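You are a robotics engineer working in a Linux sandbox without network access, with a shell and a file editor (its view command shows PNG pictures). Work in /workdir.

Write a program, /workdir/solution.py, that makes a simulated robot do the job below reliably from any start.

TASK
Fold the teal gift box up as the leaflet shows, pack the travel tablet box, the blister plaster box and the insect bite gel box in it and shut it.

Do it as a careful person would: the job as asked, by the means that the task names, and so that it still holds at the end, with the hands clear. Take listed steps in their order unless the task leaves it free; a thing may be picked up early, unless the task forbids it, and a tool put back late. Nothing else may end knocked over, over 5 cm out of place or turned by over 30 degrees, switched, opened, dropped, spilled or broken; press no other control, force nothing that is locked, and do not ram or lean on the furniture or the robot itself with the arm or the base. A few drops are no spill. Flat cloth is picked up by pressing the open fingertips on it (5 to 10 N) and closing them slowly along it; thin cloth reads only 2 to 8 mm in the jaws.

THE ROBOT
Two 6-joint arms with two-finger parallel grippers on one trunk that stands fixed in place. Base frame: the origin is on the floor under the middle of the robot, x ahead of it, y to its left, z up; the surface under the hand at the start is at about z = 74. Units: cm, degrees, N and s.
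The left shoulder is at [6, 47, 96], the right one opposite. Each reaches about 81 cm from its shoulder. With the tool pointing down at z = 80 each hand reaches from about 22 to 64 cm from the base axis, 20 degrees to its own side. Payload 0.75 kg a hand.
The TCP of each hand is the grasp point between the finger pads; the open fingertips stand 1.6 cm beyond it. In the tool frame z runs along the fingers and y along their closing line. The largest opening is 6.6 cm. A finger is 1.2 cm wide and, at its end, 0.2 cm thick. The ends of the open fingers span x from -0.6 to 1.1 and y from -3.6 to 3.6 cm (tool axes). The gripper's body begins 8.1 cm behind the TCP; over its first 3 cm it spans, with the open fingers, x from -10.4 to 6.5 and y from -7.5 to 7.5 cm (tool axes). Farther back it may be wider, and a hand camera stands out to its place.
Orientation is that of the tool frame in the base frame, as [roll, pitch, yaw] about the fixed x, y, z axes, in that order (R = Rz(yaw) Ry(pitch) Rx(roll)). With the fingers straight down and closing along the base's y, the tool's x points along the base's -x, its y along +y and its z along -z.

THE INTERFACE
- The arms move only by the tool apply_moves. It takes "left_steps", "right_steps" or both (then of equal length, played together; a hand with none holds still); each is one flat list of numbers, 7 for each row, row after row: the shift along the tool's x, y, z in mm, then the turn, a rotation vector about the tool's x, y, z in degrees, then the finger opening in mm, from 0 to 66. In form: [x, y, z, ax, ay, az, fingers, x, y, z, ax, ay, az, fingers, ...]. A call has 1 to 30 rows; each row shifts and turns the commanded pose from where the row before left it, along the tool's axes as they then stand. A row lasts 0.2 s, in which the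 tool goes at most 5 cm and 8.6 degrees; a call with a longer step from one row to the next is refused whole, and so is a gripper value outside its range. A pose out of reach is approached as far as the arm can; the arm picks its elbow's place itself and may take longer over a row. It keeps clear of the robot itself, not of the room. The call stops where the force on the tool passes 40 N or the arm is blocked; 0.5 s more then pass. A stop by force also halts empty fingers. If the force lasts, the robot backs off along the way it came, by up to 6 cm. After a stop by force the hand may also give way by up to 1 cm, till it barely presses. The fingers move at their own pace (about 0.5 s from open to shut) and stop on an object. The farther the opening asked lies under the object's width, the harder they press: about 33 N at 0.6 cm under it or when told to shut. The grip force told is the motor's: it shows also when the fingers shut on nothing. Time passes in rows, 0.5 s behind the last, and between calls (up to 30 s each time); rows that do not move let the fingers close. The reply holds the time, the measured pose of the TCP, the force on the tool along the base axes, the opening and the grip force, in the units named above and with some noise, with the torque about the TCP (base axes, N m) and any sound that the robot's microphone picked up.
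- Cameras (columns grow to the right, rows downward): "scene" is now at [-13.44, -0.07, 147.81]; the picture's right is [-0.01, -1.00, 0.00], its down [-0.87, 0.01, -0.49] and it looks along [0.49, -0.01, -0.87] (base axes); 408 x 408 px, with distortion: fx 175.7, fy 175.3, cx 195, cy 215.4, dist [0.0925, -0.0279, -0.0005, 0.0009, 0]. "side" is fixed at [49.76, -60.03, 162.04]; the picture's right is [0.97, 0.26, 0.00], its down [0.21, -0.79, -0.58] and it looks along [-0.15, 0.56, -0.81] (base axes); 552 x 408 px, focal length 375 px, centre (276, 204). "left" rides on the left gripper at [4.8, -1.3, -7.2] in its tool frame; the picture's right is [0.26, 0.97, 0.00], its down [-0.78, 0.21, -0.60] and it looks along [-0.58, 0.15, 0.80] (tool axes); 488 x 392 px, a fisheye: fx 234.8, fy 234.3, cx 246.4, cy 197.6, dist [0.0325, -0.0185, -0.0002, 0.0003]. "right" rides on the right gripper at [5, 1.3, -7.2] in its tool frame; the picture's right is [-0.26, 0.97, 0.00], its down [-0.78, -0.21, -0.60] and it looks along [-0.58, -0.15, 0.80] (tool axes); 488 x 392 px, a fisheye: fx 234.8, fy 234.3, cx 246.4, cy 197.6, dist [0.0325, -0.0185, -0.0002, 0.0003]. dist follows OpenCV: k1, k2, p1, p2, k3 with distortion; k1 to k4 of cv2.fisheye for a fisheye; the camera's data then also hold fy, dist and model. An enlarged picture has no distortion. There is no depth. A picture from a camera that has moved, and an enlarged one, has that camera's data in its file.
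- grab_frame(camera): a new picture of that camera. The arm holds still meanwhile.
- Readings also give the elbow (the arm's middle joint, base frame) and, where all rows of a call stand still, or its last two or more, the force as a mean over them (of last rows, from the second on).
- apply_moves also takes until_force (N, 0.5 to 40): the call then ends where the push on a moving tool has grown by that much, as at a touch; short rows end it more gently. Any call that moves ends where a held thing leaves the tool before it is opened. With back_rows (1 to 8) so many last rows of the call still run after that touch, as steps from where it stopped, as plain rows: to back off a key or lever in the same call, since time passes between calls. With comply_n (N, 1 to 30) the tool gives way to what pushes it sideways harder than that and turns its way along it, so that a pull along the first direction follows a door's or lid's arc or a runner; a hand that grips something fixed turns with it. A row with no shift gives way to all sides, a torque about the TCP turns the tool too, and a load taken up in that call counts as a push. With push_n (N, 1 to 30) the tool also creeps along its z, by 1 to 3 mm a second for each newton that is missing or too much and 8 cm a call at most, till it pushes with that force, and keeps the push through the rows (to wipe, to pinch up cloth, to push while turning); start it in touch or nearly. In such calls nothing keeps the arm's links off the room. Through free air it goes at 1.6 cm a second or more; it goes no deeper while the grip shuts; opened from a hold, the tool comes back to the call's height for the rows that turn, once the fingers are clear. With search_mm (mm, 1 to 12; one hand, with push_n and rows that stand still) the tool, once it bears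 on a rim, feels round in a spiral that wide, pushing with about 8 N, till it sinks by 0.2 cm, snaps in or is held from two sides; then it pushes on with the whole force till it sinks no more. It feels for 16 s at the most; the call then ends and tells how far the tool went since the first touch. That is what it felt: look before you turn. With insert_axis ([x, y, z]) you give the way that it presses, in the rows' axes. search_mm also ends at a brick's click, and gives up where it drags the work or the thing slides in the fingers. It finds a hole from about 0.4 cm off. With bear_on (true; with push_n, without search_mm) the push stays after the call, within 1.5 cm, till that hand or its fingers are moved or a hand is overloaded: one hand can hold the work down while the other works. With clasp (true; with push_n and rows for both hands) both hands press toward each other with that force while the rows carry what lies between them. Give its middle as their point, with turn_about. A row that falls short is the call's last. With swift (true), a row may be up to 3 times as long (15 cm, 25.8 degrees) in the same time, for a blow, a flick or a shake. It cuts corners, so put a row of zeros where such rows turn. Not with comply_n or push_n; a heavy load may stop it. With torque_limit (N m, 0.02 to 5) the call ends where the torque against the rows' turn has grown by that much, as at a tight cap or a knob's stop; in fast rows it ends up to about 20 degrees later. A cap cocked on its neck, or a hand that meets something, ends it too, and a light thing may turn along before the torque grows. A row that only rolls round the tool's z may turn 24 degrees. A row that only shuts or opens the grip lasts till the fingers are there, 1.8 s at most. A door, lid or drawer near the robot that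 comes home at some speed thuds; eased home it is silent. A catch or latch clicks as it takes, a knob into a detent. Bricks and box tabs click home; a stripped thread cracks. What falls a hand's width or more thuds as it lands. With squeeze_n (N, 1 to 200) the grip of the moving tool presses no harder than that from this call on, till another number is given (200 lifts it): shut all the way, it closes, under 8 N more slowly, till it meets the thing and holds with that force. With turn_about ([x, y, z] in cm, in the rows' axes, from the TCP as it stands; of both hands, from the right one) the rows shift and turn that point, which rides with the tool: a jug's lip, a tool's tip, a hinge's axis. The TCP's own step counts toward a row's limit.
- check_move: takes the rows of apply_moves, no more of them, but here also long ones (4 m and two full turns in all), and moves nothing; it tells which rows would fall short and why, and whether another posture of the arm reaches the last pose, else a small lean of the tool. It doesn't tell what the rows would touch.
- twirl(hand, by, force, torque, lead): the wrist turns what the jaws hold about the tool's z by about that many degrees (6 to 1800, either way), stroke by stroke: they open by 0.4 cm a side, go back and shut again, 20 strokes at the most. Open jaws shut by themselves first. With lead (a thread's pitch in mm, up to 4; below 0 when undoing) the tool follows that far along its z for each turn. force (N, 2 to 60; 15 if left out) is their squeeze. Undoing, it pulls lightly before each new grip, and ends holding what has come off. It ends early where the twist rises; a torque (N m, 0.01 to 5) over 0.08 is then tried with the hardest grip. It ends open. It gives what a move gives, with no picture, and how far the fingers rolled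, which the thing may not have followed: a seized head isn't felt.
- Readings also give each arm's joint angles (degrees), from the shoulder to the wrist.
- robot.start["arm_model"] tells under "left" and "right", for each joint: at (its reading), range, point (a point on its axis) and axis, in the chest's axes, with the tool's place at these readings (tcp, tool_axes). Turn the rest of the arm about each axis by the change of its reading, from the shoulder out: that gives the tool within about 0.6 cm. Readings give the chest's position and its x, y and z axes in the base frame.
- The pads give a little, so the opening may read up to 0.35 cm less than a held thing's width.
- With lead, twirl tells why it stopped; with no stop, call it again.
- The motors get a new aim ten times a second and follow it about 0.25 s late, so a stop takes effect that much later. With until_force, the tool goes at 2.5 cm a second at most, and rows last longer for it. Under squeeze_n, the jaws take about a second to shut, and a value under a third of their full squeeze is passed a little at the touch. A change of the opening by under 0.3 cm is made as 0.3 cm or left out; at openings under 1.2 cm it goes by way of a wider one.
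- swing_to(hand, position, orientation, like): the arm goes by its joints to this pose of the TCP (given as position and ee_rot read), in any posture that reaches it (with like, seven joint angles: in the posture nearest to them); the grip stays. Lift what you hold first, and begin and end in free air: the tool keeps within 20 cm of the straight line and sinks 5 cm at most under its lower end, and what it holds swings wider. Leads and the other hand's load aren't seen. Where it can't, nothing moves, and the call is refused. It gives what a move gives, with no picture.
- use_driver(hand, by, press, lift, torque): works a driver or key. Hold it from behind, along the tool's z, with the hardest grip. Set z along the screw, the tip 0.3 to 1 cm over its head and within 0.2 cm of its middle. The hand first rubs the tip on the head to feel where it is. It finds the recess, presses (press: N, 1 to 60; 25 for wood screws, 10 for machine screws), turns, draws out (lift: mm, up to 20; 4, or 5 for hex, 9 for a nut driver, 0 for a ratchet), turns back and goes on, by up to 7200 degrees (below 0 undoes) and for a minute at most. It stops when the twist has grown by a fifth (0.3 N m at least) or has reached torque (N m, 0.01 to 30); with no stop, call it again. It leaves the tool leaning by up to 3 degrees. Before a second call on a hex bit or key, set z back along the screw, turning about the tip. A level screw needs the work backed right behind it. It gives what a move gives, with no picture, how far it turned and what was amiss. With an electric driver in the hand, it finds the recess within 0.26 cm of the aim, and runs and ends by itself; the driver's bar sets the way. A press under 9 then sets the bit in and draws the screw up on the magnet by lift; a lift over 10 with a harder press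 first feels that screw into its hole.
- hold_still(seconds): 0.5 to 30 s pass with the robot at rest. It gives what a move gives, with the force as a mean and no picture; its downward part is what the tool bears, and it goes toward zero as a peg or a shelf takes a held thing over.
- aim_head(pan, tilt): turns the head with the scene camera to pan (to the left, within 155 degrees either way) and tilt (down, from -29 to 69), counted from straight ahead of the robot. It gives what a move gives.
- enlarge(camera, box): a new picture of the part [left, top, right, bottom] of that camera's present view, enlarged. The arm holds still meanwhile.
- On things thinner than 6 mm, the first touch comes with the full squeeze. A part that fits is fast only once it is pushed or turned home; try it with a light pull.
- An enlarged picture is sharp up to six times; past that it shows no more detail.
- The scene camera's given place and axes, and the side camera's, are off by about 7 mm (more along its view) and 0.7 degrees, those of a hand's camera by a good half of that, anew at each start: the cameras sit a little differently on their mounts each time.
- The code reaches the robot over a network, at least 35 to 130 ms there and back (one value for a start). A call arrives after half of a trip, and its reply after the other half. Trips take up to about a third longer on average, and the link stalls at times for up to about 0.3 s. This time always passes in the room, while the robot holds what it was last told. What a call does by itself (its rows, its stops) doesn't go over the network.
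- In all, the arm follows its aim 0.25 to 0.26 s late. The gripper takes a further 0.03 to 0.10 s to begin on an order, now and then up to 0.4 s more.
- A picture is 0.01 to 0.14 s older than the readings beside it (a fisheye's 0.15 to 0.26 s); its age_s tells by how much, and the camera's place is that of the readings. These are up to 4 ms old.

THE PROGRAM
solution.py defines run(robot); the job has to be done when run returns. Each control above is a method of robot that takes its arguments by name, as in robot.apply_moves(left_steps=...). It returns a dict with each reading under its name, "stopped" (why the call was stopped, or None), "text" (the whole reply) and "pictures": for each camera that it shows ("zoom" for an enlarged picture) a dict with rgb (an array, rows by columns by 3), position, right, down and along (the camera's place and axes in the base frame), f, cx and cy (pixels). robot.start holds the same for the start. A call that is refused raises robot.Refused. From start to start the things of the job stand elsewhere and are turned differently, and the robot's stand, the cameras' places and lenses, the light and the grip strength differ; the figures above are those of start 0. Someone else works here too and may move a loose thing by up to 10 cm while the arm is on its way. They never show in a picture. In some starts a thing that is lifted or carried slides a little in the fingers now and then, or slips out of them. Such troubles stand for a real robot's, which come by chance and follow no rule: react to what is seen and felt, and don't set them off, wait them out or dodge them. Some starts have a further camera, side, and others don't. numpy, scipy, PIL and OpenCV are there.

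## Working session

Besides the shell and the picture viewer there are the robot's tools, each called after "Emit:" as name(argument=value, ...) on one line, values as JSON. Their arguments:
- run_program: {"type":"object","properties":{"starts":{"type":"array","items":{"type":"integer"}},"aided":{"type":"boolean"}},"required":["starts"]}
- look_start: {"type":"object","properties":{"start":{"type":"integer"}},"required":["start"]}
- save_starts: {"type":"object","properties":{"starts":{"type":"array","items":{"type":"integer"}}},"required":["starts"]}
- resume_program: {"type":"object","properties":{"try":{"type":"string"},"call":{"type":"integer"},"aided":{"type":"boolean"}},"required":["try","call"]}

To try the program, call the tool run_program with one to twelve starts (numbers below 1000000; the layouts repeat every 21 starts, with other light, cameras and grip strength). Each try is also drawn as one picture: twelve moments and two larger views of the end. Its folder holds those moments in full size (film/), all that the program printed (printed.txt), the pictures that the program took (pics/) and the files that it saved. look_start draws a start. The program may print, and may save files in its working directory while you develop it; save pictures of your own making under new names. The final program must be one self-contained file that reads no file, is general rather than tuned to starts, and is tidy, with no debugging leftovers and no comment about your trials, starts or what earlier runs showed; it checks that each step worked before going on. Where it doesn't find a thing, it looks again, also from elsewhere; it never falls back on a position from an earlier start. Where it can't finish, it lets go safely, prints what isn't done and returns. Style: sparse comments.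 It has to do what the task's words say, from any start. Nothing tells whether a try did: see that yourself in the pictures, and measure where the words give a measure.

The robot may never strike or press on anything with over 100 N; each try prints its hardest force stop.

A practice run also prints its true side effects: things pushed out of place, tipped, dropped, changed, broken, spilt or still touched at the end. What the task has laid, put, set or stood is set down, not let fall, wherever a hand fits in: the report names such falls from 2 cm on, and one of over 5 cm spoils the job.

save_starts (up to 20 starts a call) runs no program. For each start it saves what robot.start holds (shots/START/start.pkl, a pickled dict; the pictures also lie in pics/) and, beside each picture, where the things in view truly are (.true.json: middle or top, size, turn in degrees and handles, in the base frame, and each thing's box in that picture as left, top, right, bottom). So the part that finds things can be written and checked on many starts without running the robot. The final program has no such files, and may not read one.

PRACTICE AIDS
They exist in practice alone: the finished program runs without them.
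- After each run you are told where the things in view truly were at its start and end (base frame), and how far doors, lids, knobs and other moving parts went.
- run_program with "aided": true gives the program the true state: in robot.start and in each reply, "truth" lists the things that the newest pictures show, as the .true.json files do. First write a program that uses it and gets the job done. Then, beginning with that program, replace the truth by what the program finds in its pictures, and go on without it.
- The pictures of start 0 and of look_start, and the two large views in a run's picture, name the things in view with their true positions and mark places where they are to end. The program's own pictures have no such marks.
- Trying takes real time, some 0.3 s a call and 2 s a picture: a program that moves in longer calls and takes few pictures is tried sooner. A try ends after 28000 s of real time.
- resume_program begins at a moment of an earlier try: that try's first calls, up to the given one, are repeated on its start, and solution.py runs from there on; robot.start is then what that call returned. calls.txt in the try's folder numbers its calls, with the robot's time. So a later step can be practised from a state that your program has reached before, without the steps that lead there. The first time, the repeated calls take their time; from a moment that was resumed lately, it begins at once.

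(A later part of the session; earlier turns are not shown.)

```bash
cd /workdir && cat dev/e_job.py dev/f_run.py dev/c_eyes.py
```

```text
# ---------------------------------------------------------------- the job

SIDES = [('side', s) for s in (-1, 1)]
EARS = [('ear', s, e) for e in (1, -1) for s in (-1, 1)]


def beyond(outline, points):
    return min(-cv2.pointPolygonTest(outline, p[:2].tolist(), True) for p in points)


class Job(Folder, Packer, Eyes, Debug):
    def __init__(self, robot):
        self.rig = Rig(robot)
        self.cartons = [Carton('travel tablet box', (8.5, 4.0, 1.8), -93),
                        Carton('blister plaster box', (9.0, 4.2, 1.7), -46),
                        Carton('insect bite gel box', (10.0, 3.0, 2.0), 131)]
        self.head_shift, self.head_turn = np.zeros(3), np.eye(3)
        self.holder = self.carrying = None
        self.pressed = self.flush = False
        self.gap = self.gap_width = 0
        self.free, self.crowded, self.attempt = [], [], 0

    def until(self, done, step, what, tries=5, look=None):
        """Repeats a step until a fresh look shows that it has worked."""
        for self.attempt in range(tries):
            if done():
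                return
            try:
                step()
                self.park(*self.idle())
            except Failed as trouble:
                self.note('STOP %s' % trouble)
                print('Trouble in %s: %s' % (what, trouble))
                if not self.back_off():
                    raise Failed('getting the hands clear')
            (look or self.look)()
        if not done():
            raise Failed(what)

    def idle(self):
        return [a for a in self.rig.arms.values() if a is not self.holder]

    def back_off(self):
        """After a broken-off move: sets down what is carried, lets go and takes the free hands away."""
        if self.holder and not self.holder.aim.force.any():
            self.holder = None
        for attempt in range(4):
            try:
                if self.carrying and not attempt:
                    self.hover(*self.carrying, 8)
                    self.set_down(*self.carrying)
                self.carrying = None
                for arm in self.idle():
                    if arm.aim is not arm.park:
                        arm.aim = arm.pose().moved(width=min(arm.width + 1.2, 6.6))
                        self.rig.go(arm, arm.aim, arm.aim, arm.aim.moved(-1.5 * attempt * arm.aim.R[:, 2]), squeeze_n=200)
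                self.park(*self.idle())
                return True
            except Failed as trouble:
                print('Trouble in backing off: %s' % trouble)
        return False

    def station(self, y):
        x = np.clip(self.table.edge + 8.9, 42, 44.5)
        return vec(x, self.box.flip * (y + np.sign(y) * 0.45 * (x - 42)), TABLE)

    def askew(self):
        return wrap(90 + 90 * self.box.flip - self.box.yaw)

    def secure(self, arm, v, lean, y):
        """Has that hand hold the base down, at the place on the table where the next folds are made."""
        if self.holder is not arm:
            self.release()
            self.hold(arm, v, lean)
            self.holder = arm
        if np.linalg.norm(self.box.c - self.station(y)) > 2:
            self.slide(arm, self.station(y))
            self.look()
        if arm is self.back:
            self.square(self.front, -11, self.angle('front'))
        else:
            self.square(self.back, 19, self.angle('back'))
        self.rig.bear_down(arm, 20)
        self.note('held', arm)

    def square(self, arm, v, raised=0):
        if abs(self.askew()) > 5 and raised < 12:
            self.swivel(arm, v, self.askew())
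            self.look()

    def release(self):
        if self.holder:
            self.holder = None
            self.park(*self.idle())
            self.look()

    def zone(self):
        """The part of the table that the blank and the hands sweep."""
        box = self.box
        goals = [box.placed(self.station(y), 90 + 90 * box.flip) for y in (-7, 3)]
        points = [b.at(u, v, 0) for b, m in zip([box] + goals, (0, 0.5, 4.5))
                  for u in (-13.5 - m / 2, 13.5 + m / 2) for v in (-18 - m, 31 + m)]
        return cv2.convexHull(np.float32(points)[:, :2].copy())

    def free_spot(self, arm, carton, lean):
        others, zone = [c.c for c in self.cartons if c is not carton], self.zone()
        spots = sorted((vec(x, y, TABLE) for x in range(30, 66, 2) for y in range(-60, 61, 2)),
                       key=lambda p: np.linalg.norm(p - carton.c))
        for spot in spots:
            if (self.table.bears(spot, 7) and beyond(zone, carton.corners(spot, X)) > 2
                    and all(np.linalg.norm(spot - p) > 11.5 for p in others) and graspable(arm, spot, -X, lean)
                    and all(graspable(arm, spot + d, -X, LEAN) for d in (2 * X, -3 * X))):
                return spot
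        raise Failed('there is no free place for the %s' % carton.name)

    def set_aside(self, carton):
        arm = self.nearer_arm(carton)
        grasp = self.grasp(arm, carton, (LEAN, 12, 2, 32))
        if not grasp:
            return self.draw_in(arm, carton)
        spot = self.free_spot(arm, carton, grasp[1])
        self.pick(arm, carton, *grasp)
        self.put(arm, carton, spot, -X, grasp[1], 4.5)

    def make_room(self):
        def out_of_way(carton):
            return beyond(self.zone(), carton.corners()) > 0.5 and self.grasp(self.nearer_arm(carton), carton, [LEAN])

        for carton in self.cartons:
            self.find(carton)
        for carton in self.cartons:
            self.until(lambda: out_of_way(carton), lambda: self.set_aside(carton), 'moving the %s aside' % carton.name,
                       8, lambda: self.find(carton))

    def centre_blank(self):
        goal = self.box.placed(self.station(-7), 90 + 90 * self.box.flip)
        self.until(lambda: np.linalg.norm(self.box.c - goal.c) < 1.5 and abs(self.askew()) < 3,
                   lambda: self.drag(goal), 'centring the blank', 8)

    def angle(self, *hinge):
        return self.box.angles[hinge if len(hinge) > 1 else hinge[0]]

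    def fold_sides(self):
        def fold(side):
            self.secure(self.front, -1.8, 42, -7)
            if self.angle('side', side) < 18:
                lifted = self.prise(self.back, self.side_crease(side, -0.5, 30), 4.8, *((30, 0.15) if side < 0 else (42, 0)))
                if lifted < 25:
                    return
                self.box = self.box.bent({('side', side): 0.55 * (lifted - 14)})
                self.park(self.back)
                self.look()
            self.push_side(self.back, side, max(self.angle('side', side), 7))

        for side in (-1, 1):
            self.free = [('side', side), ('ear', side, -1), ('ear', side, 1)]
            self.until(lambda: self.angle('side', side) > 82, lambda: fold(side), 'folding a side up', 8,
                       self.look_over if side < 0 else self.look)

    def fold_ears(self):
        def fold(side, end):
            if end > 0:
                self.secure(self.front, -1.8, 42, -7)
            else:
                self.secure(self.back, 4, 42, 3)
            self.sweep_ear(self.back if end > 0 else self.front, side, end)

        for i, ear in enumerate(EARS):
            self.free = SIDES + EARS[i:]
            self.until(lambda: self.angle(ear) > 82, lambda: fold(*ear[1:]), 'folding an ear in')

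    def fold_front(self):
        def fold():
            arm = self.front
            self.secure(self.back, 4, 42, 3)
            if stands() and not self.pressed:
                self.press_ridge(arm)
                self.pressed = True
                return
            self.pressed = False
            rest = sum(map(self.angle, ROLLED))
            if rest < 10 and self.prise(arm, self.front_crease(-13.15), 4.5, 50, 0, rest) < 42:
                return
            if stands():
                self.straddle_front(arm)
            else:
                for side in (-1, 1):
                    if self.angle('side', side) < 83:
                        self.nudge(arm, side)
                self.roll_front(arm)
            self.seat_front(arm)

        def stands():
            return self.angle('front') > 80

        self.free = SIDES + list(ROLLED)
        self.until(lambda: stands() and self.pressed and ('click' in self.rig.heard or self.attempt > 6), fold,
                   'rolling the front wall into its slots', 10)
        self.box = self.box.bent(ROLLED | dict.fromkeys(SIDES + EARS, 89.5))

    def fold_back(self):
        def fold():
            self.secure(self.front, 1, 28, 3)
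            if self.angle('flap') < 12 and self.angle('back') < 4:
                self.prise(self.back, self.back_crease(26.77), 3.9, 50, -0.05, self.angle('flap'))
            else:
                self.swing_back(self.back)

        self.free = ['back', 'flap']
        self.until(lambda: self.angle('back') > 22, fold, 'folding the back wall up', 8)

    def fold_lid(self):
        def bend(hinge, angle, move, *side):
            def step():
                self.secure(self.front, 1, 28, 3)
                if self.angle('back') < 21:
                    self.swing_back(self.back)
                else:
                    move(self.back, *side)

            self.until(lambda: self.angle(hinge) > angle, step, 'bending the wings and the flap of the lid', 7)

        for side in (-1, 1):
            bend(('wing', side), 50, self.twist_wing, side)
            bend(('wing', side), 90, self.crimp_wing, side)
        bend('flap', 36, self.twist_flap)
        self.release()

    def inside(self, carton):
        corners = (carton.corners() - self.box.at(0, 0.3, 0)) @ self.box.A
        return np.all(np.abs(corners[:, :2]) < vec(8, 7) + 0.5 * max(self.attempt - 3, 0))

    def pack(self):
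        def pack(carton, u):
            arm = self.nearer_arm(carton)
            grasp = self.grasp(arm, carton, [LEAN])
            if not grasp:
                return self.set_aside(carton)
            axis = self.box.dir(0, 1 if arm is self.back else -1, 0)
            self.pick(arm, carton, *grasp)
            self.put(arm, carton, self.box.at(u, 0.3, CARD), axis, LEAN, 17.5 if arm is self.back else 8)
            self.clear(arm, height=17)

        def look(carton):
            self.look()
            if not (self.inside(carton) and self.still_there(carton)):
                self.note('not there')
                self.find(carton)
            self.cartons_seen(carton)

        def stow(carton, u):
            self.find(carton)
            self.until(lambda: self.inside(carton), lambda: pack(carton, u), 'packing the ' + carton.name, 8,
                       lambda: look(carton))

        near, far, middle = self.cartons
        stow(near, 3.3)
        stow(far, -3.3)
        self.look_inside()
        self.until(lambda: self.gap_width > 4.1, lambda: self.spread(self.front), 'making room in the box',
                   look=self.look_inside)
        stow(middle, self.gap)
        self.look_inside()
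        self.until(lambda: not self.crowded or self.attempt > 2, lambda: self.draw_off(self.front, self.crowded[0]),
                   'making room for the wings', look=self.look_inside)

    def shut(self):
        def lower():
            self.anchor(self.front)
            self.lower_lid()
            self.tuck_flap()
            self.flush = False

        def tucked():
            return self.angle('back') + self.angle('lid') > 170

        self.free = ['back', 'lid', 'flap']
        self.until(lambda: tucked() and self.flush, lambda: self.press_rim() if tucked() else lower(), 'shutting the lid', 6)
def run(robot):
    job = Job(robot)
    stages = [('finding the blank', job.setup), ('clearing the work place', job.make_room),
              ('centring the blank', job.centre_blank), ('folding the sides', job.fold_sides),
              ('folding the ears', job.fold_ears), ('folding the front wall', job.fold_front),
              ('folding the back wall', job.fold_back), ('bending the wings and the flap', job.fold_lid),
              ('packing the cartons', job.pack), ('shutting the lid', job.shut)]
    for i, (_, stage) in enumerate(stages):
        try:
            stage()
        except Exception as trouble:
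            print('Gave up at: %s. Not done: %s.' % (trouble, ', '.join(name for name, _ in stages[i:])))
            job.holder = None
            job.back_off()
            return
    print('The gift box is folded, packed and shut.')
# ---------------------------------------------------------------- looking

SURVEY = [(0, 10, 16, 0, 15, 0), (-6, 8, 10, 15, 0, -60), (2, 6, 9, 0, 35, -100), (2, 2, 10, 20, 40, -40),
          (-4, 0, 9, 10, 25, 50), (0, 8, 12, -5, 10, 90)]


def within_reach(arm, pose, margin):
    for _ in range(40):
        if arm.reaches(pose, margin):
            break
        pose = pose.moved(0.5 * unit((arm.shoulder - pose.tip) * [1, 1, 0]))
    return pose


class Eyes:
    """Finds the things and keeps track of them."""

    def scene(self, points=None, margin=0):
        """A picture from the head, enlarged round those points, with the camera's mounting error taken out."""
        if points is None:
            view = self.whole = View(self.rig.look('scene'))
        else:
            uv = self.whole.project(np.vstack([points + margin * d for d in (X, -X, Y, -Y)]))
            size = min(self.whole.rgb.shape[:2])
            half = np.clip(np.ptp(uv, axis=0).max() / 2, size / 12, size / 2)
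            middle = np.clip((uv.min(0) + uv.max(0)) / 2, half, np.array(self.whole.rgb.shape[1::-1]) - half)
            view = View(self.rig.enlarge('scene', np.r_[middle - half, middle + half]))
        view.p, view.R = view.p + self.head_shift, self.head_turn @ view.R
        return view

    def wrist(self, arm):
        view = View(self.rig.look(arm.name))
        (cp, cR), (p, R) = camera_in_tool(view, arm.reading), arm.true.pose(arm.q)
        view.p, view.R = p + R @ (cp + arm.mount[:3]), R @ rot(arm.mount[3:]) @ cR
        return view

    def box_view(self):
        return self.scene(np.vstack([MESH.place(self.box)[0], self.box.at(0, -12, 0), self.box.at(0, 27, 9)]), 4)

    def look_over(self):
        """To the head the far side has the same outline upright as flat, so a hand first looks from above."""
        self.hover(self.back, self.side_crease(-1, 3, 15).pose((0, 12), 0, 6.6, 0), 12)
        view = self.wrist(self.back)
        points = grid(np.linspace(-11, -12.2, 6), np.linspace(-1.5, 4, 20), CARD)
        rgb = view.sample(view.rgb, points @ self.box.A.T + self.box.c)
        teal = is_teal(rgb)
        self.box = self.box.bent({FAR: 10 if teal.sum() > 0.5 * (teal | (rgb.max(-1) > 70)).sum() else 85})
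        self.park(self.back)
        self.look()

    def look_inside(self):
        """Measures from above the room between the packed cartons and beside them, where the lid's wings go."""
        self.look()
        self.hover(self.front, gripping(self.box.at(0, 1, 0), self.box.dir(0, -1, 0), 5, 0), 12)
        view = self.wrist(self.front)
        self.park(self.front)
        across, red = np.arange(-8, 8, 0.1), view.rgb[..., 0]
        points = grid(across, np.linspace(-5, 5.5, 24), 2.05) @ self.box.A.T + self.box.c
        tops = view.sample(red, points) > 0.55 * np.percentile(red, 90)
        edges = np.r_[-8.1, across[tops.mean(1) > 0.1], 8.1]
        widths, middles = np.diff(edges), (edges[1:] + edges[:-1]) / 2
        widest = np.argmax(widths - np.abs(middles))
        self.gap, self.gap_width = middles[widest], widths[widest]
        self.crowded = [side for side, width in ((-1, widths[0]), (1, widths[-1])) if width < 0.75]
        self.inside_seen(edges)

    def still_there(self, carton):
        """Whether a carton covers the place in the box where it was set down."""
        view = self.scene(carton.corners(), 9)
        spots = grid(*[np.linspace(-0.3, 0.3, 12)] * 2, 1.15) * carton.size
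        points = carton.c + spots @ np.array([carton.axis, np.cross(Z, carton.axis), Z])
        return np.mean(view.sample(view.rgb[..., 0], points) > 0.6 * self.table.colour[0]) > 0.72

    def look(self):
        """Finds the box anew, with the angles of the creases that are free to move."""
        for attempt in range(5):
            picture = Silhouette(self.box_view(), self.table)
            box = picture.fit(self.box, self.free)
            if picture.fault(box) > 0.005:
                other = picture.fit(picture.search(self.box, self.box.yaw + np.arange(-15, 16, 5)), self.free)
                box = min(box, other, key=lambda b: picture.cost(b, self.box))
            self.seen(picture, box)
            if picture.fault(box) < 0.04 * (attempt + 1):
                moved, self.box = np.linalg.norm(box.c - self.box.c), box
                if moved < 4:
                    return
                continue
            if attempt:
                self.holder = None
                self.park(*self.rig.arms.values(), shift=vec(-3, 0, 3) * (attempt - 1))
            self.box = Silhouette(self.scene(), self.table).search(self.box, self.box.yaw + np.arange(-180, 180, 5))
        raise Failed('finding the gift box')

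    def confirm(self, limit=0.35):
        old = self.box
        self.look()
        if np.linalg.norm(old.c - self.box.c) > limit or abs(wrap(old.yaw - self.box.yaw)) > 4 * limit:
            raise Stopped('the box has moved')

    def overviews(self):
        """Pictures of the table from one place after another."""
        yield self.scene(), self.table.colour
        if 'side' in self.rig.cameras:
            yield View(self.rig.look('side')), None
        for arm in self.rig.arms.values():
            for x, y in ((38, 38), (48, 28), (40, 10)):
                pose = Pose(vec(x, y * np.sign(arm.shoulder[1]), TABLE + 24), arm.park.R, 6.6)
                self.rig.travel((arm, within_reach(arm, pose, 3)))
                yield self.wrist(arm), None
            self.park(arm)

    def find(self, carton):
        def close_up():
            return fit_carton(self.scene(carton.corners(), 9), carton, carton.c, 16, self.table, self.table.colour)

        if carton.c is not None and close_up():
            return
        for view, colour in self.overviews():
            if fit_carton(view, carton, vec(50, 0), 80, self.table, colour):
                self.park(*self.rig.arms.values())
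                close_up()
                return
        raise Failed('finding the ' + carton.name)

    def confirm_carton(self, arm, carton, limit=2):
        """Finds a carton with the hand that hovers over it; returns how far it lies from where it was thought to."""
        old = carton.c
        if not fit_carton(self.wrist(arm), carton, old, 12, self.table) or np.linalg.norm(old - carton.c) > limit:
            raise Stopped('the %s has moved' % carton.name)
        return np.linalg.norm(old - carton.c)

    def survey(self, arm):
        """Pictures of the blank from that hand, each with the camera pose that it shows."""
        side, shots, tips = np.sign(arm.shoulder[1]), [], []
        for dx, dy, height, tilt_x, tilt_y, turn in SURVEY:
            down = vec(np.tan(np.radians(tilt_x)), -side * np.tan(np.radians(tilt_y)), -1)
            pose = Pose(self.box.at(0, 4, height) + [dx, side * (dy + 3), 0], tool_frame(down, rot(Z * turn * side) @ -X), 6.6)
            self.rig.travel((arm, within_reach(arm, pose, 3)))
            view = View(self.rig.look(arm.name))
            camera = camera_in_tool(view, arm.reading)
            tips += [(*ray, camera) for ray in fingertip_rays(view, arm.reading, arm.width)]
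            found = fit_flat(view, self.box, 45, (1.5, 3))
            if found:
                shots.append((arm.q, camera, *found))
        self.park(arm)
        return shots, tips

    def setup(self):
        """Finds the table and the blank, and measures the errors of the arms and the head against the blank."""
        rig = self.rig
        self.table = Table(View(rig.last['pictures']['scene']))
        for arm, end in zip(rig.arms.values(), self.table.ends[::-1]):
            y = np.sign(arm.shoulder[1]) * np.clip(abs(end) - 8, 33, 43)
            arm.park = Pose(vec(36, y, TABLE + 22), tool_frame(-Z, -X), 6.6)
            rig.swing(arm, arm.park)
        self.table = Table(self.scene())
        self.box = Silhouette(self.whole, self.table).search(Box((45, 0), 0), range(0, 360, 5))
        self.look()
        shots, tips = {}, {}
        for arm in rig.arms.values():
            def survey():
                shots[arm], tips[arm] = [], []
                found = self.survey(arm)
                self.confirm()
                shots[arm], tips[arm] = found

            self.until(lambda: len(shots.get(arm, ())) >= 4, survey, 'measuring the %s arm' % arm.name, look=lambda: None)
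        view = self.box_view()
        seen = Silhouette(view, self.table).fit(self.box, [])
        shift, turn = calibrate(shots, tips, seen.c)
        self.box = seen.placed(seen.c + shift, seen.yaw + turn)
        found = fit_flat(view, self.box, 30, (0.7, 0.6))
        if not found:
            raise Failed('measuring the head camera')
        self.head_shift, self.head_turn = found[0] - view.p, found[1] @ view.R.T
        self.table = Table(self.scene())
        self.front, self.back = list(rig.arms.values())[::self.box.flip]
        self.calibrated(shift, turn, shots, tips)
        self.look()
```

```bash
cd /workdir && cat dev/c_box.py dev/c_fit.py dev/x_dbg.py dev/x_eyes.py dev/e2.py
```

```text
# ---------------------------------------------------------------- the things

def both_halves(half):
    return half + [(-u, v) for u, v in half[::-1]]


def blank_panels():
    """For each panel of the flat blank: its parent, the way out from its crease, its outline and its uncut sides."""
    panels = {
        'base': (None, None, both_halves([(8.65, -7.65), (8.65, 7.65)]), (0, 1, 2)),
        'front': ('base', (0, -1), both_halves([(8.65, -7.65), (8.65, -12.45)]), (1,)),
        'top': ('front', (0, -1), both_halves([(8.5, -12.45), (8.5, -13.15)]), (1,)),
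        'inner': ('top', (0, -1), both_halves([(8.35, -13.15), (8.15, -17.63), (6.65, -17.63), (6.5, -17.87),
                                               (3.2, -17.87), (3.05, -17.63)]), ()),
        'back': ('base', (0, 1), both_halves([(8.65, 7.65), (8.65, 12.45)]), (1,)),
        'lid': ('back', (0, 1), both_halves([(8.2, 12.45), (8.2, 26.77)]), (0, 1, 2)),
        'flap': ('lid', (0, 1), both_halves([(7.85, 26.77), (6.6, 30.7)]), ())}
    for s in (-1, 1):
        for name, parent, out, outline, uncut in (
                (('side', s), 'base', (s, 0), [(8.65, -7.3), (13.45, -7.3), (13.45, 7.3), (8.65, 7.3)], (0, 2)),
                (('ear', s, -1), ('side', s), (0, -1),
                 [(8.9, -7.3), (8.9, -13.15), (12.2, -13.15), (13.22, -11.2), (13.22, -7.3)], ()),
                (('ear', s, 1), ('side', s), (0, 1), [(8.9, 7.3), (8.9, 12.7), (12.25, 12.7), (13.3, 10.8), (13.3, 7.3)], ()),
                (('wing', s), 'lid', (s, 0),
                 [(8.2, 12.9), (9.7, 13.55), (11.0, 15.1), (12.3, 17.4), (12.3, 24.4), (8.2, 26.0)], ())):
            panels[name] = (parent, out, [(s * u, v) for u, v in outline], uncut)
    return panels


PANELS = blank_panels()
HINGES = list(PANELS)[1:]
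ROLLED = {'front': 90, 'top': 88, 'inner': 92}


class Box:
    """The base's frame: u toward the robot, v toward the lid, so mirrored when the lid lies to the left."""

    def __init__(self, centre, yaw, angles=None):
        self.c, self.yaw = vec(centre[0], centre[1], TABLE), yaw
        self.angles = dict.fromkeys(HINGES, 0.0) | (angles or {})
        self.flip = 1 if cos(yaw) < 0 else -1
        self.A = rot(Z * yaw) @ np.diag([self.flip, 1, 1])

    def at(self, *p):
        return self.c + self.A @ vec(*p)

    def dir(self, *p):
        return self.A @ vec(*p)

    def placed(self, centre, yaw):
        return Box(centre, yaw, self.angles)

    def bent(self, angles):
        return Box(self.c, self.yaw, self.angles | angles)

    def frames(self):
        """For each panel, the map from the flat blank's middle plane to the room."""
        out = {'base': (self.A, self.at(0, 0, CARD / 2))}
        for name, (parent, way, outline, _) in list(PANELS.items())[1:]:
            turn, pivot = rot(vec(way[1], -way[0], 0) * self.angles[name]), vec(*outline[0], 0)
            R, p = out[parent]
            out[name] = R @ turn, p + R @ (pivot - turn @ pivot)
        return out


class Carton:
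    def __init__(self, name, size, hue):
        self.name, self.size, self.hue = name, vec(*size), hue
        self.c = self.axis = None

    def corners(self, centre=None, axis=None):
        if centre is None:
            centre, axis = self.c, self.axis
        return np.array([centre + a * axis * self.size[0] / 2 + b * np.cross(Z, axis) * self.size[1] / 2
                         for a, b in ((1, 1), (1, -1), (-1, -1), (-1, 1))])
# ---------------------------------------------------------------- fitting the box to a picture

class Mesh:
    """The blank's faces and short pieces of its cut edges."""

    def __init__(self):
        corners, owner, self.faces, cuts, normals, self.cut_owner = [], [], [], [], [], []
        for i, (_, _, outline, uncut) in enumerate(PANELS.values()):
            line = np.array([(u, v, 0) for u, v in outline], float)
            for z in (-CARD / 2, CARD / 2):
                self.faces.append(slice(len(corners), len(corners) + len(line)))
                corners += list(line + Z * z)
                owner += [i] * len(line)
            for k, (a, b) in enumerate(zip(line, line[1:])):
                out = unit(np.cross(b - a, Z))
                stops = np.linspace(a, b, int(np.linalg.norm(b - a) / 1.6) + 2)
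                for p, q in zip(stops, stops[1:]) if k not in uncut else ():
                    cuts.append([p - Z * CARD / 2, q - Z * CARD / 2, q + Z * CARD / 2, p + Z * CARD / 2])
                    normals.append(out * np.sign(out @ (a - line.mean(0))))
                    self.cut_owner.append(i)
        self.first_cut, self.normals = len(corners), np.array(normals)
        self.points = np.vstack([corners, np.reshape(cuts, (-1, 3))])
        self.owner = np.r_[owner, np.repeat(self.cut_owner, 4)]
        self.bounds = np.array([(np.min(p[2], 0), np.max(p[2], 0)) for p in PANELS.values()])

    def place(self, box):
        R, p = (np.array(a) for a in zip(*box.frames().values()))
        return np.einsum('nij,nj->ni', R[self.owner], self.points) + p[self.owner], R, p

    def visible(self, box, eye):
        """Which pieces of cut edge face the eye with no panel in between."""
        points, R, p = self.place(box)
        middles = points[self.first_cut:].reshape(-1, 4, 3).mean(1)
        facing = (np.einsum('nij,nj->ni', R[self.cut_owner], self.normals) * (eye - middles)).sum(1) > 0
        start = np.einsum('pji,pnj->pni', R, middles - p[:, None])
        way = np.einsum('pji,nj->pni', R, unit(eye - middles))
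        gap = -start[..., 2] / (way[..., 2] + 1e-9)
        hit = (start + gap[..., None] * way)[..., :2]
        inside = ((hit > self.bounds[:, None, 0]) & (hit < self.bounds[:, None, 1])).all(-1)
        return facing & ~(inside & (gap > 0.05)).any(0)


MESH = Mesh()
FAR = 'side', -1
SCANS = ([[{('side', s): a} for a in range(0, 115, 7)] for s in (-1, 1)]
         + [[{'front': a, 'top': b * share, 'inner': b * (1 - share)} for a in range(0, 91, 15)
             for b in range(0, 181, 20) for share in (0.1, 0.45)]]
         + [[{'back': a} for a in range(0, 61, 5)]]
         + [[{'back': a, 'lid': b} for a in range(0, 91, 10) for b in range(0, 91, 10)]]
         + [[{('ear', s, e): a} for a in range(-60, 61, 10)] for s in (-1, 1) for e in (-1, 1)]
         + [[{'flap': a} for a in range(-10, 121, 10)]])


def tealness(rgb):
    return (rgb[..., 1] - rgb[..., 0]) / (rgb.sum(-1) + 30)


class Silhouette:
    """Compares the teal in a picture with a drawing of the box; what the dark arms cover is left out."""

    def __init__(self, view, table):
        self.view = view
        teal = np.clip((tealness(view.rgb) - tealness(table.colour)) / 0.12, 0, 1)
        dark = ((view.rgb.max(2) < 0.47 * table.colour.max()) & (teal < 0.5)).astype(np.uint8)
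        dark = cv2.dilate(cv2.morphologyEx(dark, cv2.MORPH_OPEN, np.ones((4, 4))), np.ones((5, 5)))
        self.clear = 1 - dark.astype(np.float32)
        self.teal = teal.astype(np.float32)
        self.bare = chroma(view.rgb, table.colour)[1] < 0.08

    def draw(self, box, visible=None):
        if visible is None:
            visible = MESH.visible(box, self.view.p)
        uv = np.int32((self.view.project(MESH.place(box)[0]).clip(-2000, 2000) * 2 + 0.5) * 16)
        height, width = self.teal.shape
        image = np.zeros((2 * height, 2 * width), np.uint8)
        for face in MESH.faces:
            cv2.fillPoly(image, [uv[face]], 255, shift=4)
        cv2.fillPoly(image, uv[MESH.first_cut:].reshape(-1, 4, 2)[visible], 40, shift=4)
        return cv2.resize(image, (width, height), interpolation=cv2.INTER_AREA).astype(np.float32) / 255

    def miss(self, box, blur, visible=None):
        error = (self.draw(box, visible) - self.teal) * self.clear
        shrink = max(1, int(blur))
        error = cv2.resize(error, None, fx=1 / shrink, fy=1 / shrink, interpolation=cv2.INTER_AREA)
        return cv2.GaussianBlur(error, (0, 0), blur / shrink).ravel() * shrink

    def cost(self, box, prior, blur=1.0):
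        return float(np.sum(self.miss(box, blur) ** 2) + np.sum(self.strain(box, prior) ** 2))

    def strain(self, box, prior):
        return np.array([0.5 * np.sqrt(abs(box.angles[h] - prior.angles[h]) + 1) for h in HINGES])

    def refine(self, box, prior, free, blurs):
        """Gauss-Newton over the pose and the free creases."""
        def made(x):
            return Box(x[:2], x[2], box.angles | dict(zip(free, x[3:])))

        x, x0 = (vec(*b.c[:2], b.yaw, *[b.angles[h] for h in free]) for b in (box, prior))
        for blur in blurs:
            steps = vec(0.1, 0.1, 0.3, *[1.5] * len(free)) * max(1, blur / 1.5)
            visible = MESH.visible(made(x), self.view.p)
            miss = self.miss(made(x), blur, visible)
            J = np.array([(self.miss(made(x + s), blur, visible) - miss) / s.sum() for s in np.diag(steps)])
            weight = np.r_[0, 0, 0, 0.125 / (np.abs(x - x0)[3:] + 1)]
            H, g = J @ J.T + np.diag(weight), J @ miss + weight * (x - x0)
            move = -np.linalg.solve(H + np.diag(0.02 * np.diag(H) + 0.02 / steps ** 2), g)
            x = min((x + k * move for k in (0, 0.5, 1, 2, 4)), key=lambda y: self.cost(made(y), prior, blur))
        return made(x)

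    def fit(self, prior, free):
        """Scans the free creases from the base outward and refines everything together, by turns."""
        box = prior
        for blurs in ((8, 5, 3, 3), (3, 2, 2, 1, 1)):
            for scan in SCANS:
                if set(scan[0]) <= set(free):
                    box = min([box] + [box.bent(angles) for angles in scan
                                       if FAR not in angles or (angles[FAR] > 42) == (prior.angles[FAR] > 42)],
                              key=lambda b: self.cost(b, prior, 2))
            box = self.refine(box, prior, free, blurs)
        return box

    def fault(self, box):
        """How much teal the drawing misses and how much bare table it covers, as a share of the teal that it covers."""
        drawn = self.draw(box) > 0.5
        near = cv2.dilate(drawn.astype(np.uint8), np.ones((25, 25))) > 0
        wrong = ((self.teal > 0.9) & near & ~drawn) | (self.bare & drawn)
        wrong = cv2.morphologyEx((wrong * self.clear).astype(np.uint8), cv2.MORPH_OPEN, np.ones((3, 3)))
        return (wrong.sum() + 1) / ((self.teal * self.clear)[drawn].sum() + 1)

    def search(self, box, yaws):
        """Where on the table a box of that shape covers the teal best."""
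        xs, ys, near = np.arange(-15, 110, 0.5), np.arange(-95, 95, 0.5), np.arange(-38, 38, 0.5)
        points = grid(xs, ys)
        evidence = self.view.sample((2 * self.teal - 1) * self.clear, points) * (points[..., 0] < 80)
        found = []
        for yaw in yaws:
            shape = self.view.sample(self.draw(box.placed(box.c, yaw)), grid(box.c[0] + near, box.c[1] + near))
            _, score, _, (j, i) = cv2.minMaxLoc(cv2.matchTemplate(evidence, shape, cv2.TM_CCORR))
            found.append((score, xs[i] + 38, ys[j] + 38, yaw))
        _, x, y, yaw = max(found)
        return box.placed((x, y), yaw)


def chroma(rgb, table):
    """Hue, saturation and brightness against the table's colour."""
    ratio = np.log((rgb + 8) / (table + 8))
    a, b = ratio[..., 0] - ratio[..., 1], ratio[..., 2] - ratio[..., 1]
    return atan2(b, a), np.hypot(a, b), ratio.max(-1)


def fit_carton(view, carton, around, reach, table, colour=None):
    """Sets the carton to where its outline covers its own colour and no bare table or card; tells if it is there."""
    step, top = 0.1 if reach < 30 else 0.3, TABLE + carton.size[2]
    points = grid(*(c + np.arange(-reach, reach, step) for c in around[:2]), top)
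    rgb = view.sample(view.rgb, points)
    lit = (rgb.max(-1) > 0.5 * np.percentile(rgb.max(-1), 90)) & ~is_teal(rgb)
    if not lit.any():
        return False
    hue, saturation, light = chroma(rgb, np.median(rgb[lit], 0) if colour is None else colour)
    size, area = int(0.9 / step), carton.size[0] * carton.size[1] / step ** 2
    # Overexposed pixels take their hue from the print and the shaded faces beside them.
    burnt = rgb.max(-1) > 246
    weight = saturation * (lit & ~burnt) * np.clip(-light, 0, 0.3) + 1e-4 * saturation * burnt
    hue = np.where(burnt, atan2(*(cv2.blur(weight * f(hue), (3 * size, 3 * size)) for f in (sin, cos))), hue)
    own = (np.abs(wrap(hue - carton.hue)) < 24) & (saturation > 0.11) & (saturation < 1.5) & (light > -0.55)
    own &= table.bears(np.moveaxis(points, -1, 0), 0.5) & (points[..., 0] < 78) & ~is_teal(rgb)
    strength = cv2.blur(saturation * own * (light > -0.15), (3 * size, 3 * size))
    own &= saturation > 0.55 * strength.max()
    other = ~own & (light > -0.55) & ((saturation < 0.1) | (hue < 0) | ((hue > 155) & (saturation > 0.5)))
    labels = cv2.connectedComponents(cv2.morphologyEx(own.astype(np.uint8), cv2.MORPH_CLOSE, np.ones((size, size))))[1]
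    blob = (labels == labels.flat[(strength * own).argmax()]) & (labels > 0)
    face = cv2.morphologyEx((blob & own & (light > -0.2)).astype(np.uint8), cv2.MORPH_OPEN, np.ones((size // 3,) * 2))
    if strength.max() < 0.1 or not 0.25 * area < blob.sum() < 3 * area or not face.any():
        return False
    evidence = (own & blob).astype(np.float32) - other
    (y, x), sides, turn = cv2.minAreaRect(cv2.findNonZero(face))

    def place(p):
        carton.c, carton.axis = vec(p[0], p[1], TABLE), rot(Z * p[2]) @ X

    def cost(p):
        place(p)
        corners = carton.corners()[:, :2]
        feet = view.p[:2] + (corners - view.p[:2]) * (view.p[2] - top) / (view.p[2] - TABLE)
        outline = np.int32((np.vstack([corners, feet]) - points[0, 0, :2])[:, ::-1] / step * 16)
        mask = cv2.fillConvexPoly(np.zeros(own.shape, np.uint8), cv2.convexHull(outline), 1, shift=4)
        return -evidence[mask > 0].sum()

    start = vec(*(points[0, 0, :2] + step * vec(x, y)), 90 * (sides[0] > sides[1]) - turn)
    place(minimize(cost, start, method='Nelder-Mead', options=dict(
        initial_simplex=start + np.vstack([0 * Z, np.diag([0.7, 0.7, 8])]), xatol=0.03, fatol=1, maxfev=150)).x)
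    return True
# ---- debugging helpers
import pickle, os, traceback
np.set_printoptions(precision=2, suppress=True, linewidth=200)
SHORT = {'back wall':'BW','lid':'LID','left back ear':'lbe','right back ear':'rbe','left front ear':'lfe','right front ear':'rfe','left lid wing':'lw','right lid wing':'rw','left side':'LS','right side':'RS','inner wall':'IW','wall top':'WT','front wall':'FW','lid flap':'FL'}
SNAPS = []; KINDS = set()
real_print = print
def print(*a):
    with open('log.txt', 'a') as f: real_print(*a, file=f)
def truth(rig):
    return {t['name']: t for t in rig.last.get('truth') or []}
def true_box(rig):
    T = truth(rig); b = T['teal gift box']; c = np.array(b['centre']); c[2] = TABLE
    return c, b['yaw']
def fine_box(rig):
    c, yaw = fine_box0(rig); e = getattr(rig, 'err0', (0 * Z, 0)); return c - e[0], yaw - e[1]
def fine_box0(rig):
    T = truth(rig); c, yaw = true_box(rig)
    spots = {'right side': (8.65, 0), 'left side': (-8.65, 0), 'front wall': (0, -7.65), 'back wall': (0, 7.65)}
    A = angles(rig)
    if abs(A.get('FW', 9)) < 2: spots['wall top'] = (0, -12.45)
    if abs(A.get('BW', 9)) < 2: spots['lid'] = (0, 12.45)
    if abs(A.get('BW', 9)) < 2 and abs(A.get('LID', 9)) < 2: spots['lid flap'] = (0, 26.77)
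    P = [((0, 0), c[:2])] + [(p, T['teal gift box ' + n]['pivot'][:2]) for n, p in spots.items() if 'teal gift box ' + n in T]
    a, b = (np.array([complex(*x[i]) for x in P]) for i in (0, 1))
    if len(P) < 3: return c, yaw
    r = ((b - b.mean()) * np.conj(a - a.mean())).sum(); r /= abs(r); m = b.mean() - r * a.mean()
    return vec(m.real, m.imag, TABLE), np.degrees(np.angle(r))
def angles(rig):
    return {SHORT[n[14:]]: t['now'] for n, t in truth(rig).items() if 'now' in t}
def say(rig, tag, *arms, only=None):
    T = truth(rig); b = T.get('teal gift box')
    s = ' '.join(f'{k}={v:.0f}' for k, v in sorted(angles(rig).items()) if abs(v) > 0.7 and (only is None or k in only))
    e = ' '.join(f'{a.name[0]}err={a.pose().tip - a.aim.tip} F={a.force.round()} w={a.width}' for a in arms)
    snd = [l for l in rig.last['text'].split('\n') if 'sound' in l or 'click' in l or 'hear' in l]
    print(f"{tag:8s}", (*b['centre'], b['yaw'], b['tilt']) if b else '', s, e, *snd)
def snap(rig, tag, point, half=14, camera='side'):
    pics = rig.robot.start['pictures'] if not hasattr(rig, 'pics0') else rig.pics0
    v = View(pics[camera]); uv = v.project(np.array([point]))[0]
    r = half * v.pic['f'] / np.linalg.norm(point - v.p); h, w = v.rgb.shape[:2]
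    box = [int(max(0, uv[0] - r * w / h)), int(max(0, uv[1] - r)), int(min(w, uv[0] + r * w / h)), int(min(h, uv[1] + r))]
    keep(tag, rig.take(rig.robot.enlarge(camera=camera, box=box))['pictures']['zoom']['rgb'])
def keep(tag, rgb):
    im = cv2.resize(np.ascontiguousarray(rgb[..., ::-1]).astype(np.uint8), (400, 320), interpolation=cv2.INTER_AREA)
    im = (255 * (im / 255.) ** 0.8).astype(np.uint8)
    cv2.putText(im, tag, (4, 16), 0, 0.55, (0, 0, 255), 2); SNAPS.append(im)
    for s in range((len(SNAPS) - 1) // 12, (len(SNAPS) - 1) // 12 + 1):
        ims = SNAPS[s * 12:s * 12 + 12]; ims = ims + [im * 0] * (-len(ims) % 4)
        cv2.imwrite(f'sheet{s}.png', np.vstack([np.hstack(ims[i:i + 4]) for i in range(0, len(ims), 4)]))
class Counter:
    def __init__(s, robot): s.r = robot; s.n = 0; s.start = robot.start; s.Refused = robot.Refused
    def __getattr__(s, k):
        f = getattr(s.r, k)
        def g(**a):
            out = f(**a); s.n += 1
            for l in out['text'].split('\n'):
                key = re.sub(r'[-\d.]+', '', l)[:60]
                if key not in KINDS:
                    KINDS.add(key); open('kinds.txt', 'a').write(f'{s.n} {l[:300]}\n')
            return out
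        return g
def save(name, job):
    rb = job.rig.robot; job.rig.robot = None; job.rig.pics0 = getattr(job.rig, 'pics0', rb.start['pictures'])
    import copyreg
    def plain(o):
        if isinstance(o, dict): return {k: plain(v) for k, v in o.items()}
        if isinstance(o, list): return [plain(v) for v in o]
        if type(o).__name__ in ('Job', 'Rig', 'Arm', 'Chain', 'Pose', 'Box', 'Carton', 'View', 'Table'):
            if id(o) in seen: return ('__ref__', id(o))
            seen.add(id(o)); return ('__obj__', type(o).__name__, id(o), plain(o.__dict__))
        return o
    seen = set(); pickle.dump((plain(job), rb.n), open(name + '.pkl', 'wb')); job.rig.robot = rb
    print('CHECKPOINT', name, 'call', rb.n)
def load(path, robot):
    objs = {}
    def build(o):
        if isinstance(o, dict): return {k: build(v) for k, v in o.items()}
        if isinstance(o, list): return [build(v) for v in o]
        if isinstance(o, tuple) and len(o) and isinstance(o[0], str) and o[0] == '__ref__': return objs[o[1]]
        if isinstance(o, tuple) and len(o) and isinstance(o[0], str) and o[0] == '__obj__':
            x = objs[o[2]] = object.__new__(globals()[o[1]]); x.__dict__.update(build(o[3])); return x
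        return o
    d, n = pickle.load(open('/workdir/runs/' + path + '.pkl', 'rb')); job = build(d)
    job.rig.robot = Counter(robot); job.rig.robot.n = n; job.rig.take(robot.start)
    return job
def tips(job, arm, crease):
    b = Box(*fine_box(job.rig)); p = arm.pose(); A = b.A @ job.box.A.T; o = A @ crease.out; y = p.R[:, 1] * np.sign(p.R[:, 1] @ o) * (p.width / 2 + 0.07)
    low = p.R[:, 0] * 0.49 * -np.sign(p.R[2, 0]); r = []
    for s in (-1, 1):
        q = p.tip + low + s * y - (b.c + A @ (crease.origin - job.box.c)); r.append(f'({q @ o:.2f},{q[2]:.2f})')
    return ''.join(r) + f' w={p.width} g={job.rig.last[arm.name + "_gripper_force"]:.0f}'
def brief(job, tag, arm=None, crease=None):
    rig = job.rig; now = angles(rig); old = getattr(job, 'old', {}); job.old = {**old, **now}
    s = ' '.join(f'{k}={v:.0f}' for k, v in sorted(now.items()) if abs(v - old.get(k, 0)) > 0.6)
    if 'teal gift box' in truth(rig):
        c, yaw = fine_box(rig); d = job.box.A.T @ (c - job.box.c); t = truth(rig)['teal gift box']['tilt']
        s += f' box[{d[0]:.1f} {d[1]:.1f} {wrap(yaw - job.box.yaw):.1f}]' + (f' tilt {t}' if t else '')
        s = re.sub(r' box\[-?0.[012] -?0.[012] -?0.\d\]', '', s)
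        if crease: s += ' ' + tips(job, arm, crease)
    if arm: s += f' F={arm.force.round().astype(int)}' + ('' if crease else f' e={job.box.A.T @ (arm.pose().tip - arm.aim.tip)}')
    snd = [l for l in rig.last['text'].split('\n') if 'sound' in l or 'click' in l or 'hear' in l]
    print(f'{tag:8s}', s, *snd)
NAME={'front':'FW','top':'WT','inner':'IW','back':'BW','lid':'LID','flap':'FL','tilt':'T'}
def nm(h): return NAME.get(h) or h[0][0]+''.join('-+'[x>0] for x in h[1:])
FORCE = []
def travelled(arm, goal):
    e = np.linalg.norm(arm.pose().tip - goal.tip)
    if e > 0.45: print('TRAVEL', arm.name, round(e, 2))
class Debug:
    def note(s, tag, *a): brief(s, tag, *a)
    def cartons_seen(s, carton):
        o = []
        for c in s.cartons:
            t = truth(s.rig).get(c.name)
            if t and np.linalg.norm(t['centre'] - s.box.c) < 12:
                d = s.box.A.T @ (t['centre'] - s.box.c); o.append(f"({d[0]:.1f} {d[1]:.1f} {d[2]:.1f} {(t['yaw'] - s.box.yaw) % 180 - 90:.0f})")
        print('cartons', *o, 'seen', (s.box.A.T @ (carton.c - s.box.c))[:2].round(1))
    def inside_seen(s, edges):
        print('inside', s.crowded, edges[[1, -2]], 'gap %.1f %.1f' % (s.gap, s.gap_width)); s.cartons_seen(s.cartons[0])
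        if FORCE and not s.crowded and s.inside(s.cartons[2]): s.crowded = [FORCE.pop()]
    def mark(s, name): save(name, s)
    def seen(s, picture, box):
        rig = s.rig; s.shots = getattr(s, 'shots', 0) + 1; T = truth(rig); tr = true_angles(rig, box.flip)
        pickle.dump(dict(pic=picture.view.pic, p=picture.view.p, R=picture.view.R, colour=s.table.colour, free=s.free, prior=(s.box.c, s.box.yaw, s.box.angles), got=(box.c, box.yaw, box.angles), true=tr, truth=T), open(f'look{s.shots:02d}.pkl', 'wb'))
        o = ' '.join(f'{nm(h)}={box.angles[h]:.0f}' + (f'/{tr[h]:.0f}' if h in tr and abs(tr[h] - box.angles[h]) > 2 else '') for h in HINGES
                     if abs(box.angles[h] - s.box.angles[h]) > 3 or abs(tr.get(h, box.angles[h]) - box.angles[h]) > 4)
        if 'teal gift box' in T:
            c, yaw = fine_box(rig); d = box.A.T @ (c - box.c)
            if np.abs(d).max() > 0.25 or abs(wrap(yaw - box.yaw)) > 0.8: o += f' ERR[{d[0]:.1f} {d[1]:.1f} {wrap(yaw - box.yaw):.1f}]'
        d = box.A.T @ (box.c - s.box.c)
        if np.abs(d).max() > 0.3 or abs(wrap(box.yaw - s.box.yaw)) > 1: o += f' mv[{d[0]:.1f} {d[1]:.1f} {wrap(box.yaw - s.box.yaw):.1f}]'
        f = picture.fault(box); print(f'look{s.shots}', o, f'fault {f:.3f}' if f > 0.003 else '')
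    def calibrated(s, shift, turn, shots, tips):
        if 'teal gift box' in truth(s.rig):
            c, yaw = fine_box0(s.rig); s.rig.err0 = c - s.box.c, wrap(yaw - s.box.yaw); print('err0', *s.rig.err0)
        print('cal', shift, round(turn, 2), [len(x) for x in shots.values()], [len(x) for x in tips.values()], s.head_shift, rotvec(s.head_turn), 'edge', s.table.edge, s.table.ends)
def true_angles(rig, flip):
    A = angles(rig); out = {}
    for k, n in (('FW', 'front'), ('WT', 'top'), ('IW', 'inner'), ('BW', 'back'), ('LID', 'lid'), ('FL', 'flap')):
        if k in A: out[n] = A[k]
    for l, side in (('l', -flip), ('r', flip)):
        for k, n in ((l.upper() + 'S', ('side', side)), (l + 'fe', ('ear', side, -1)), (l + 'be', ('ear', side, 1)), (l + 'w', ('wing', side))):
            if k in A: out[n] = A[k]
    return out
STEPS = ['setup', 'make_room', 'centre_blank', 'fold_sides', 'fold_ears', 'fold_front', 'fold_back', 'fold_lid', 'pack', 'shut']
def run_from(job, first, last='shut'):
    try:
        for name in STEPS[STEPS.index(first):STEPS.index(last) + 1]:
            print('==', name); getattr(job, name)(); job.mark(name)
    except Exception:
        print(traceback.format_exc()); real_print(name, traceback.format_exc().split('\n')[-2])
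    real_print({nm(k): round(v) for k, v in job.box.angles.items()}, 'calls', job.rig.robot.n)
def resume(run, name, robot):
    import glob
    def gap(f):
        a, b = pickle.load(open(f, 'rb'))[0][3]['rig'][3]['last'], robot.start
        if 'zoom' in b['pictures']:
            a, b = a['pictures'].get('zoom'), b['pictures']['zoom']
            return 999 if a is None or a['rgb'].shape != b['rgb'].shape else np.abs(a['rgb'] * 1.0 - b['rgb']).mean()
        return 999 if 't' not in a else np.abs(np.subtract(a['left_position'], b['left_position'])).sum() + abs(a['t'] - b['t'])
    f = min(glob.glob(f'/workdir/runs/{run}_start*/{name}.pkl'), key=gap); real_print('from', f[14:], round(gap(f), 2))
    return load(f[14:-4], robot)
def run(robot):
    run_from(Job(Counter(robot)), 'setup')
```

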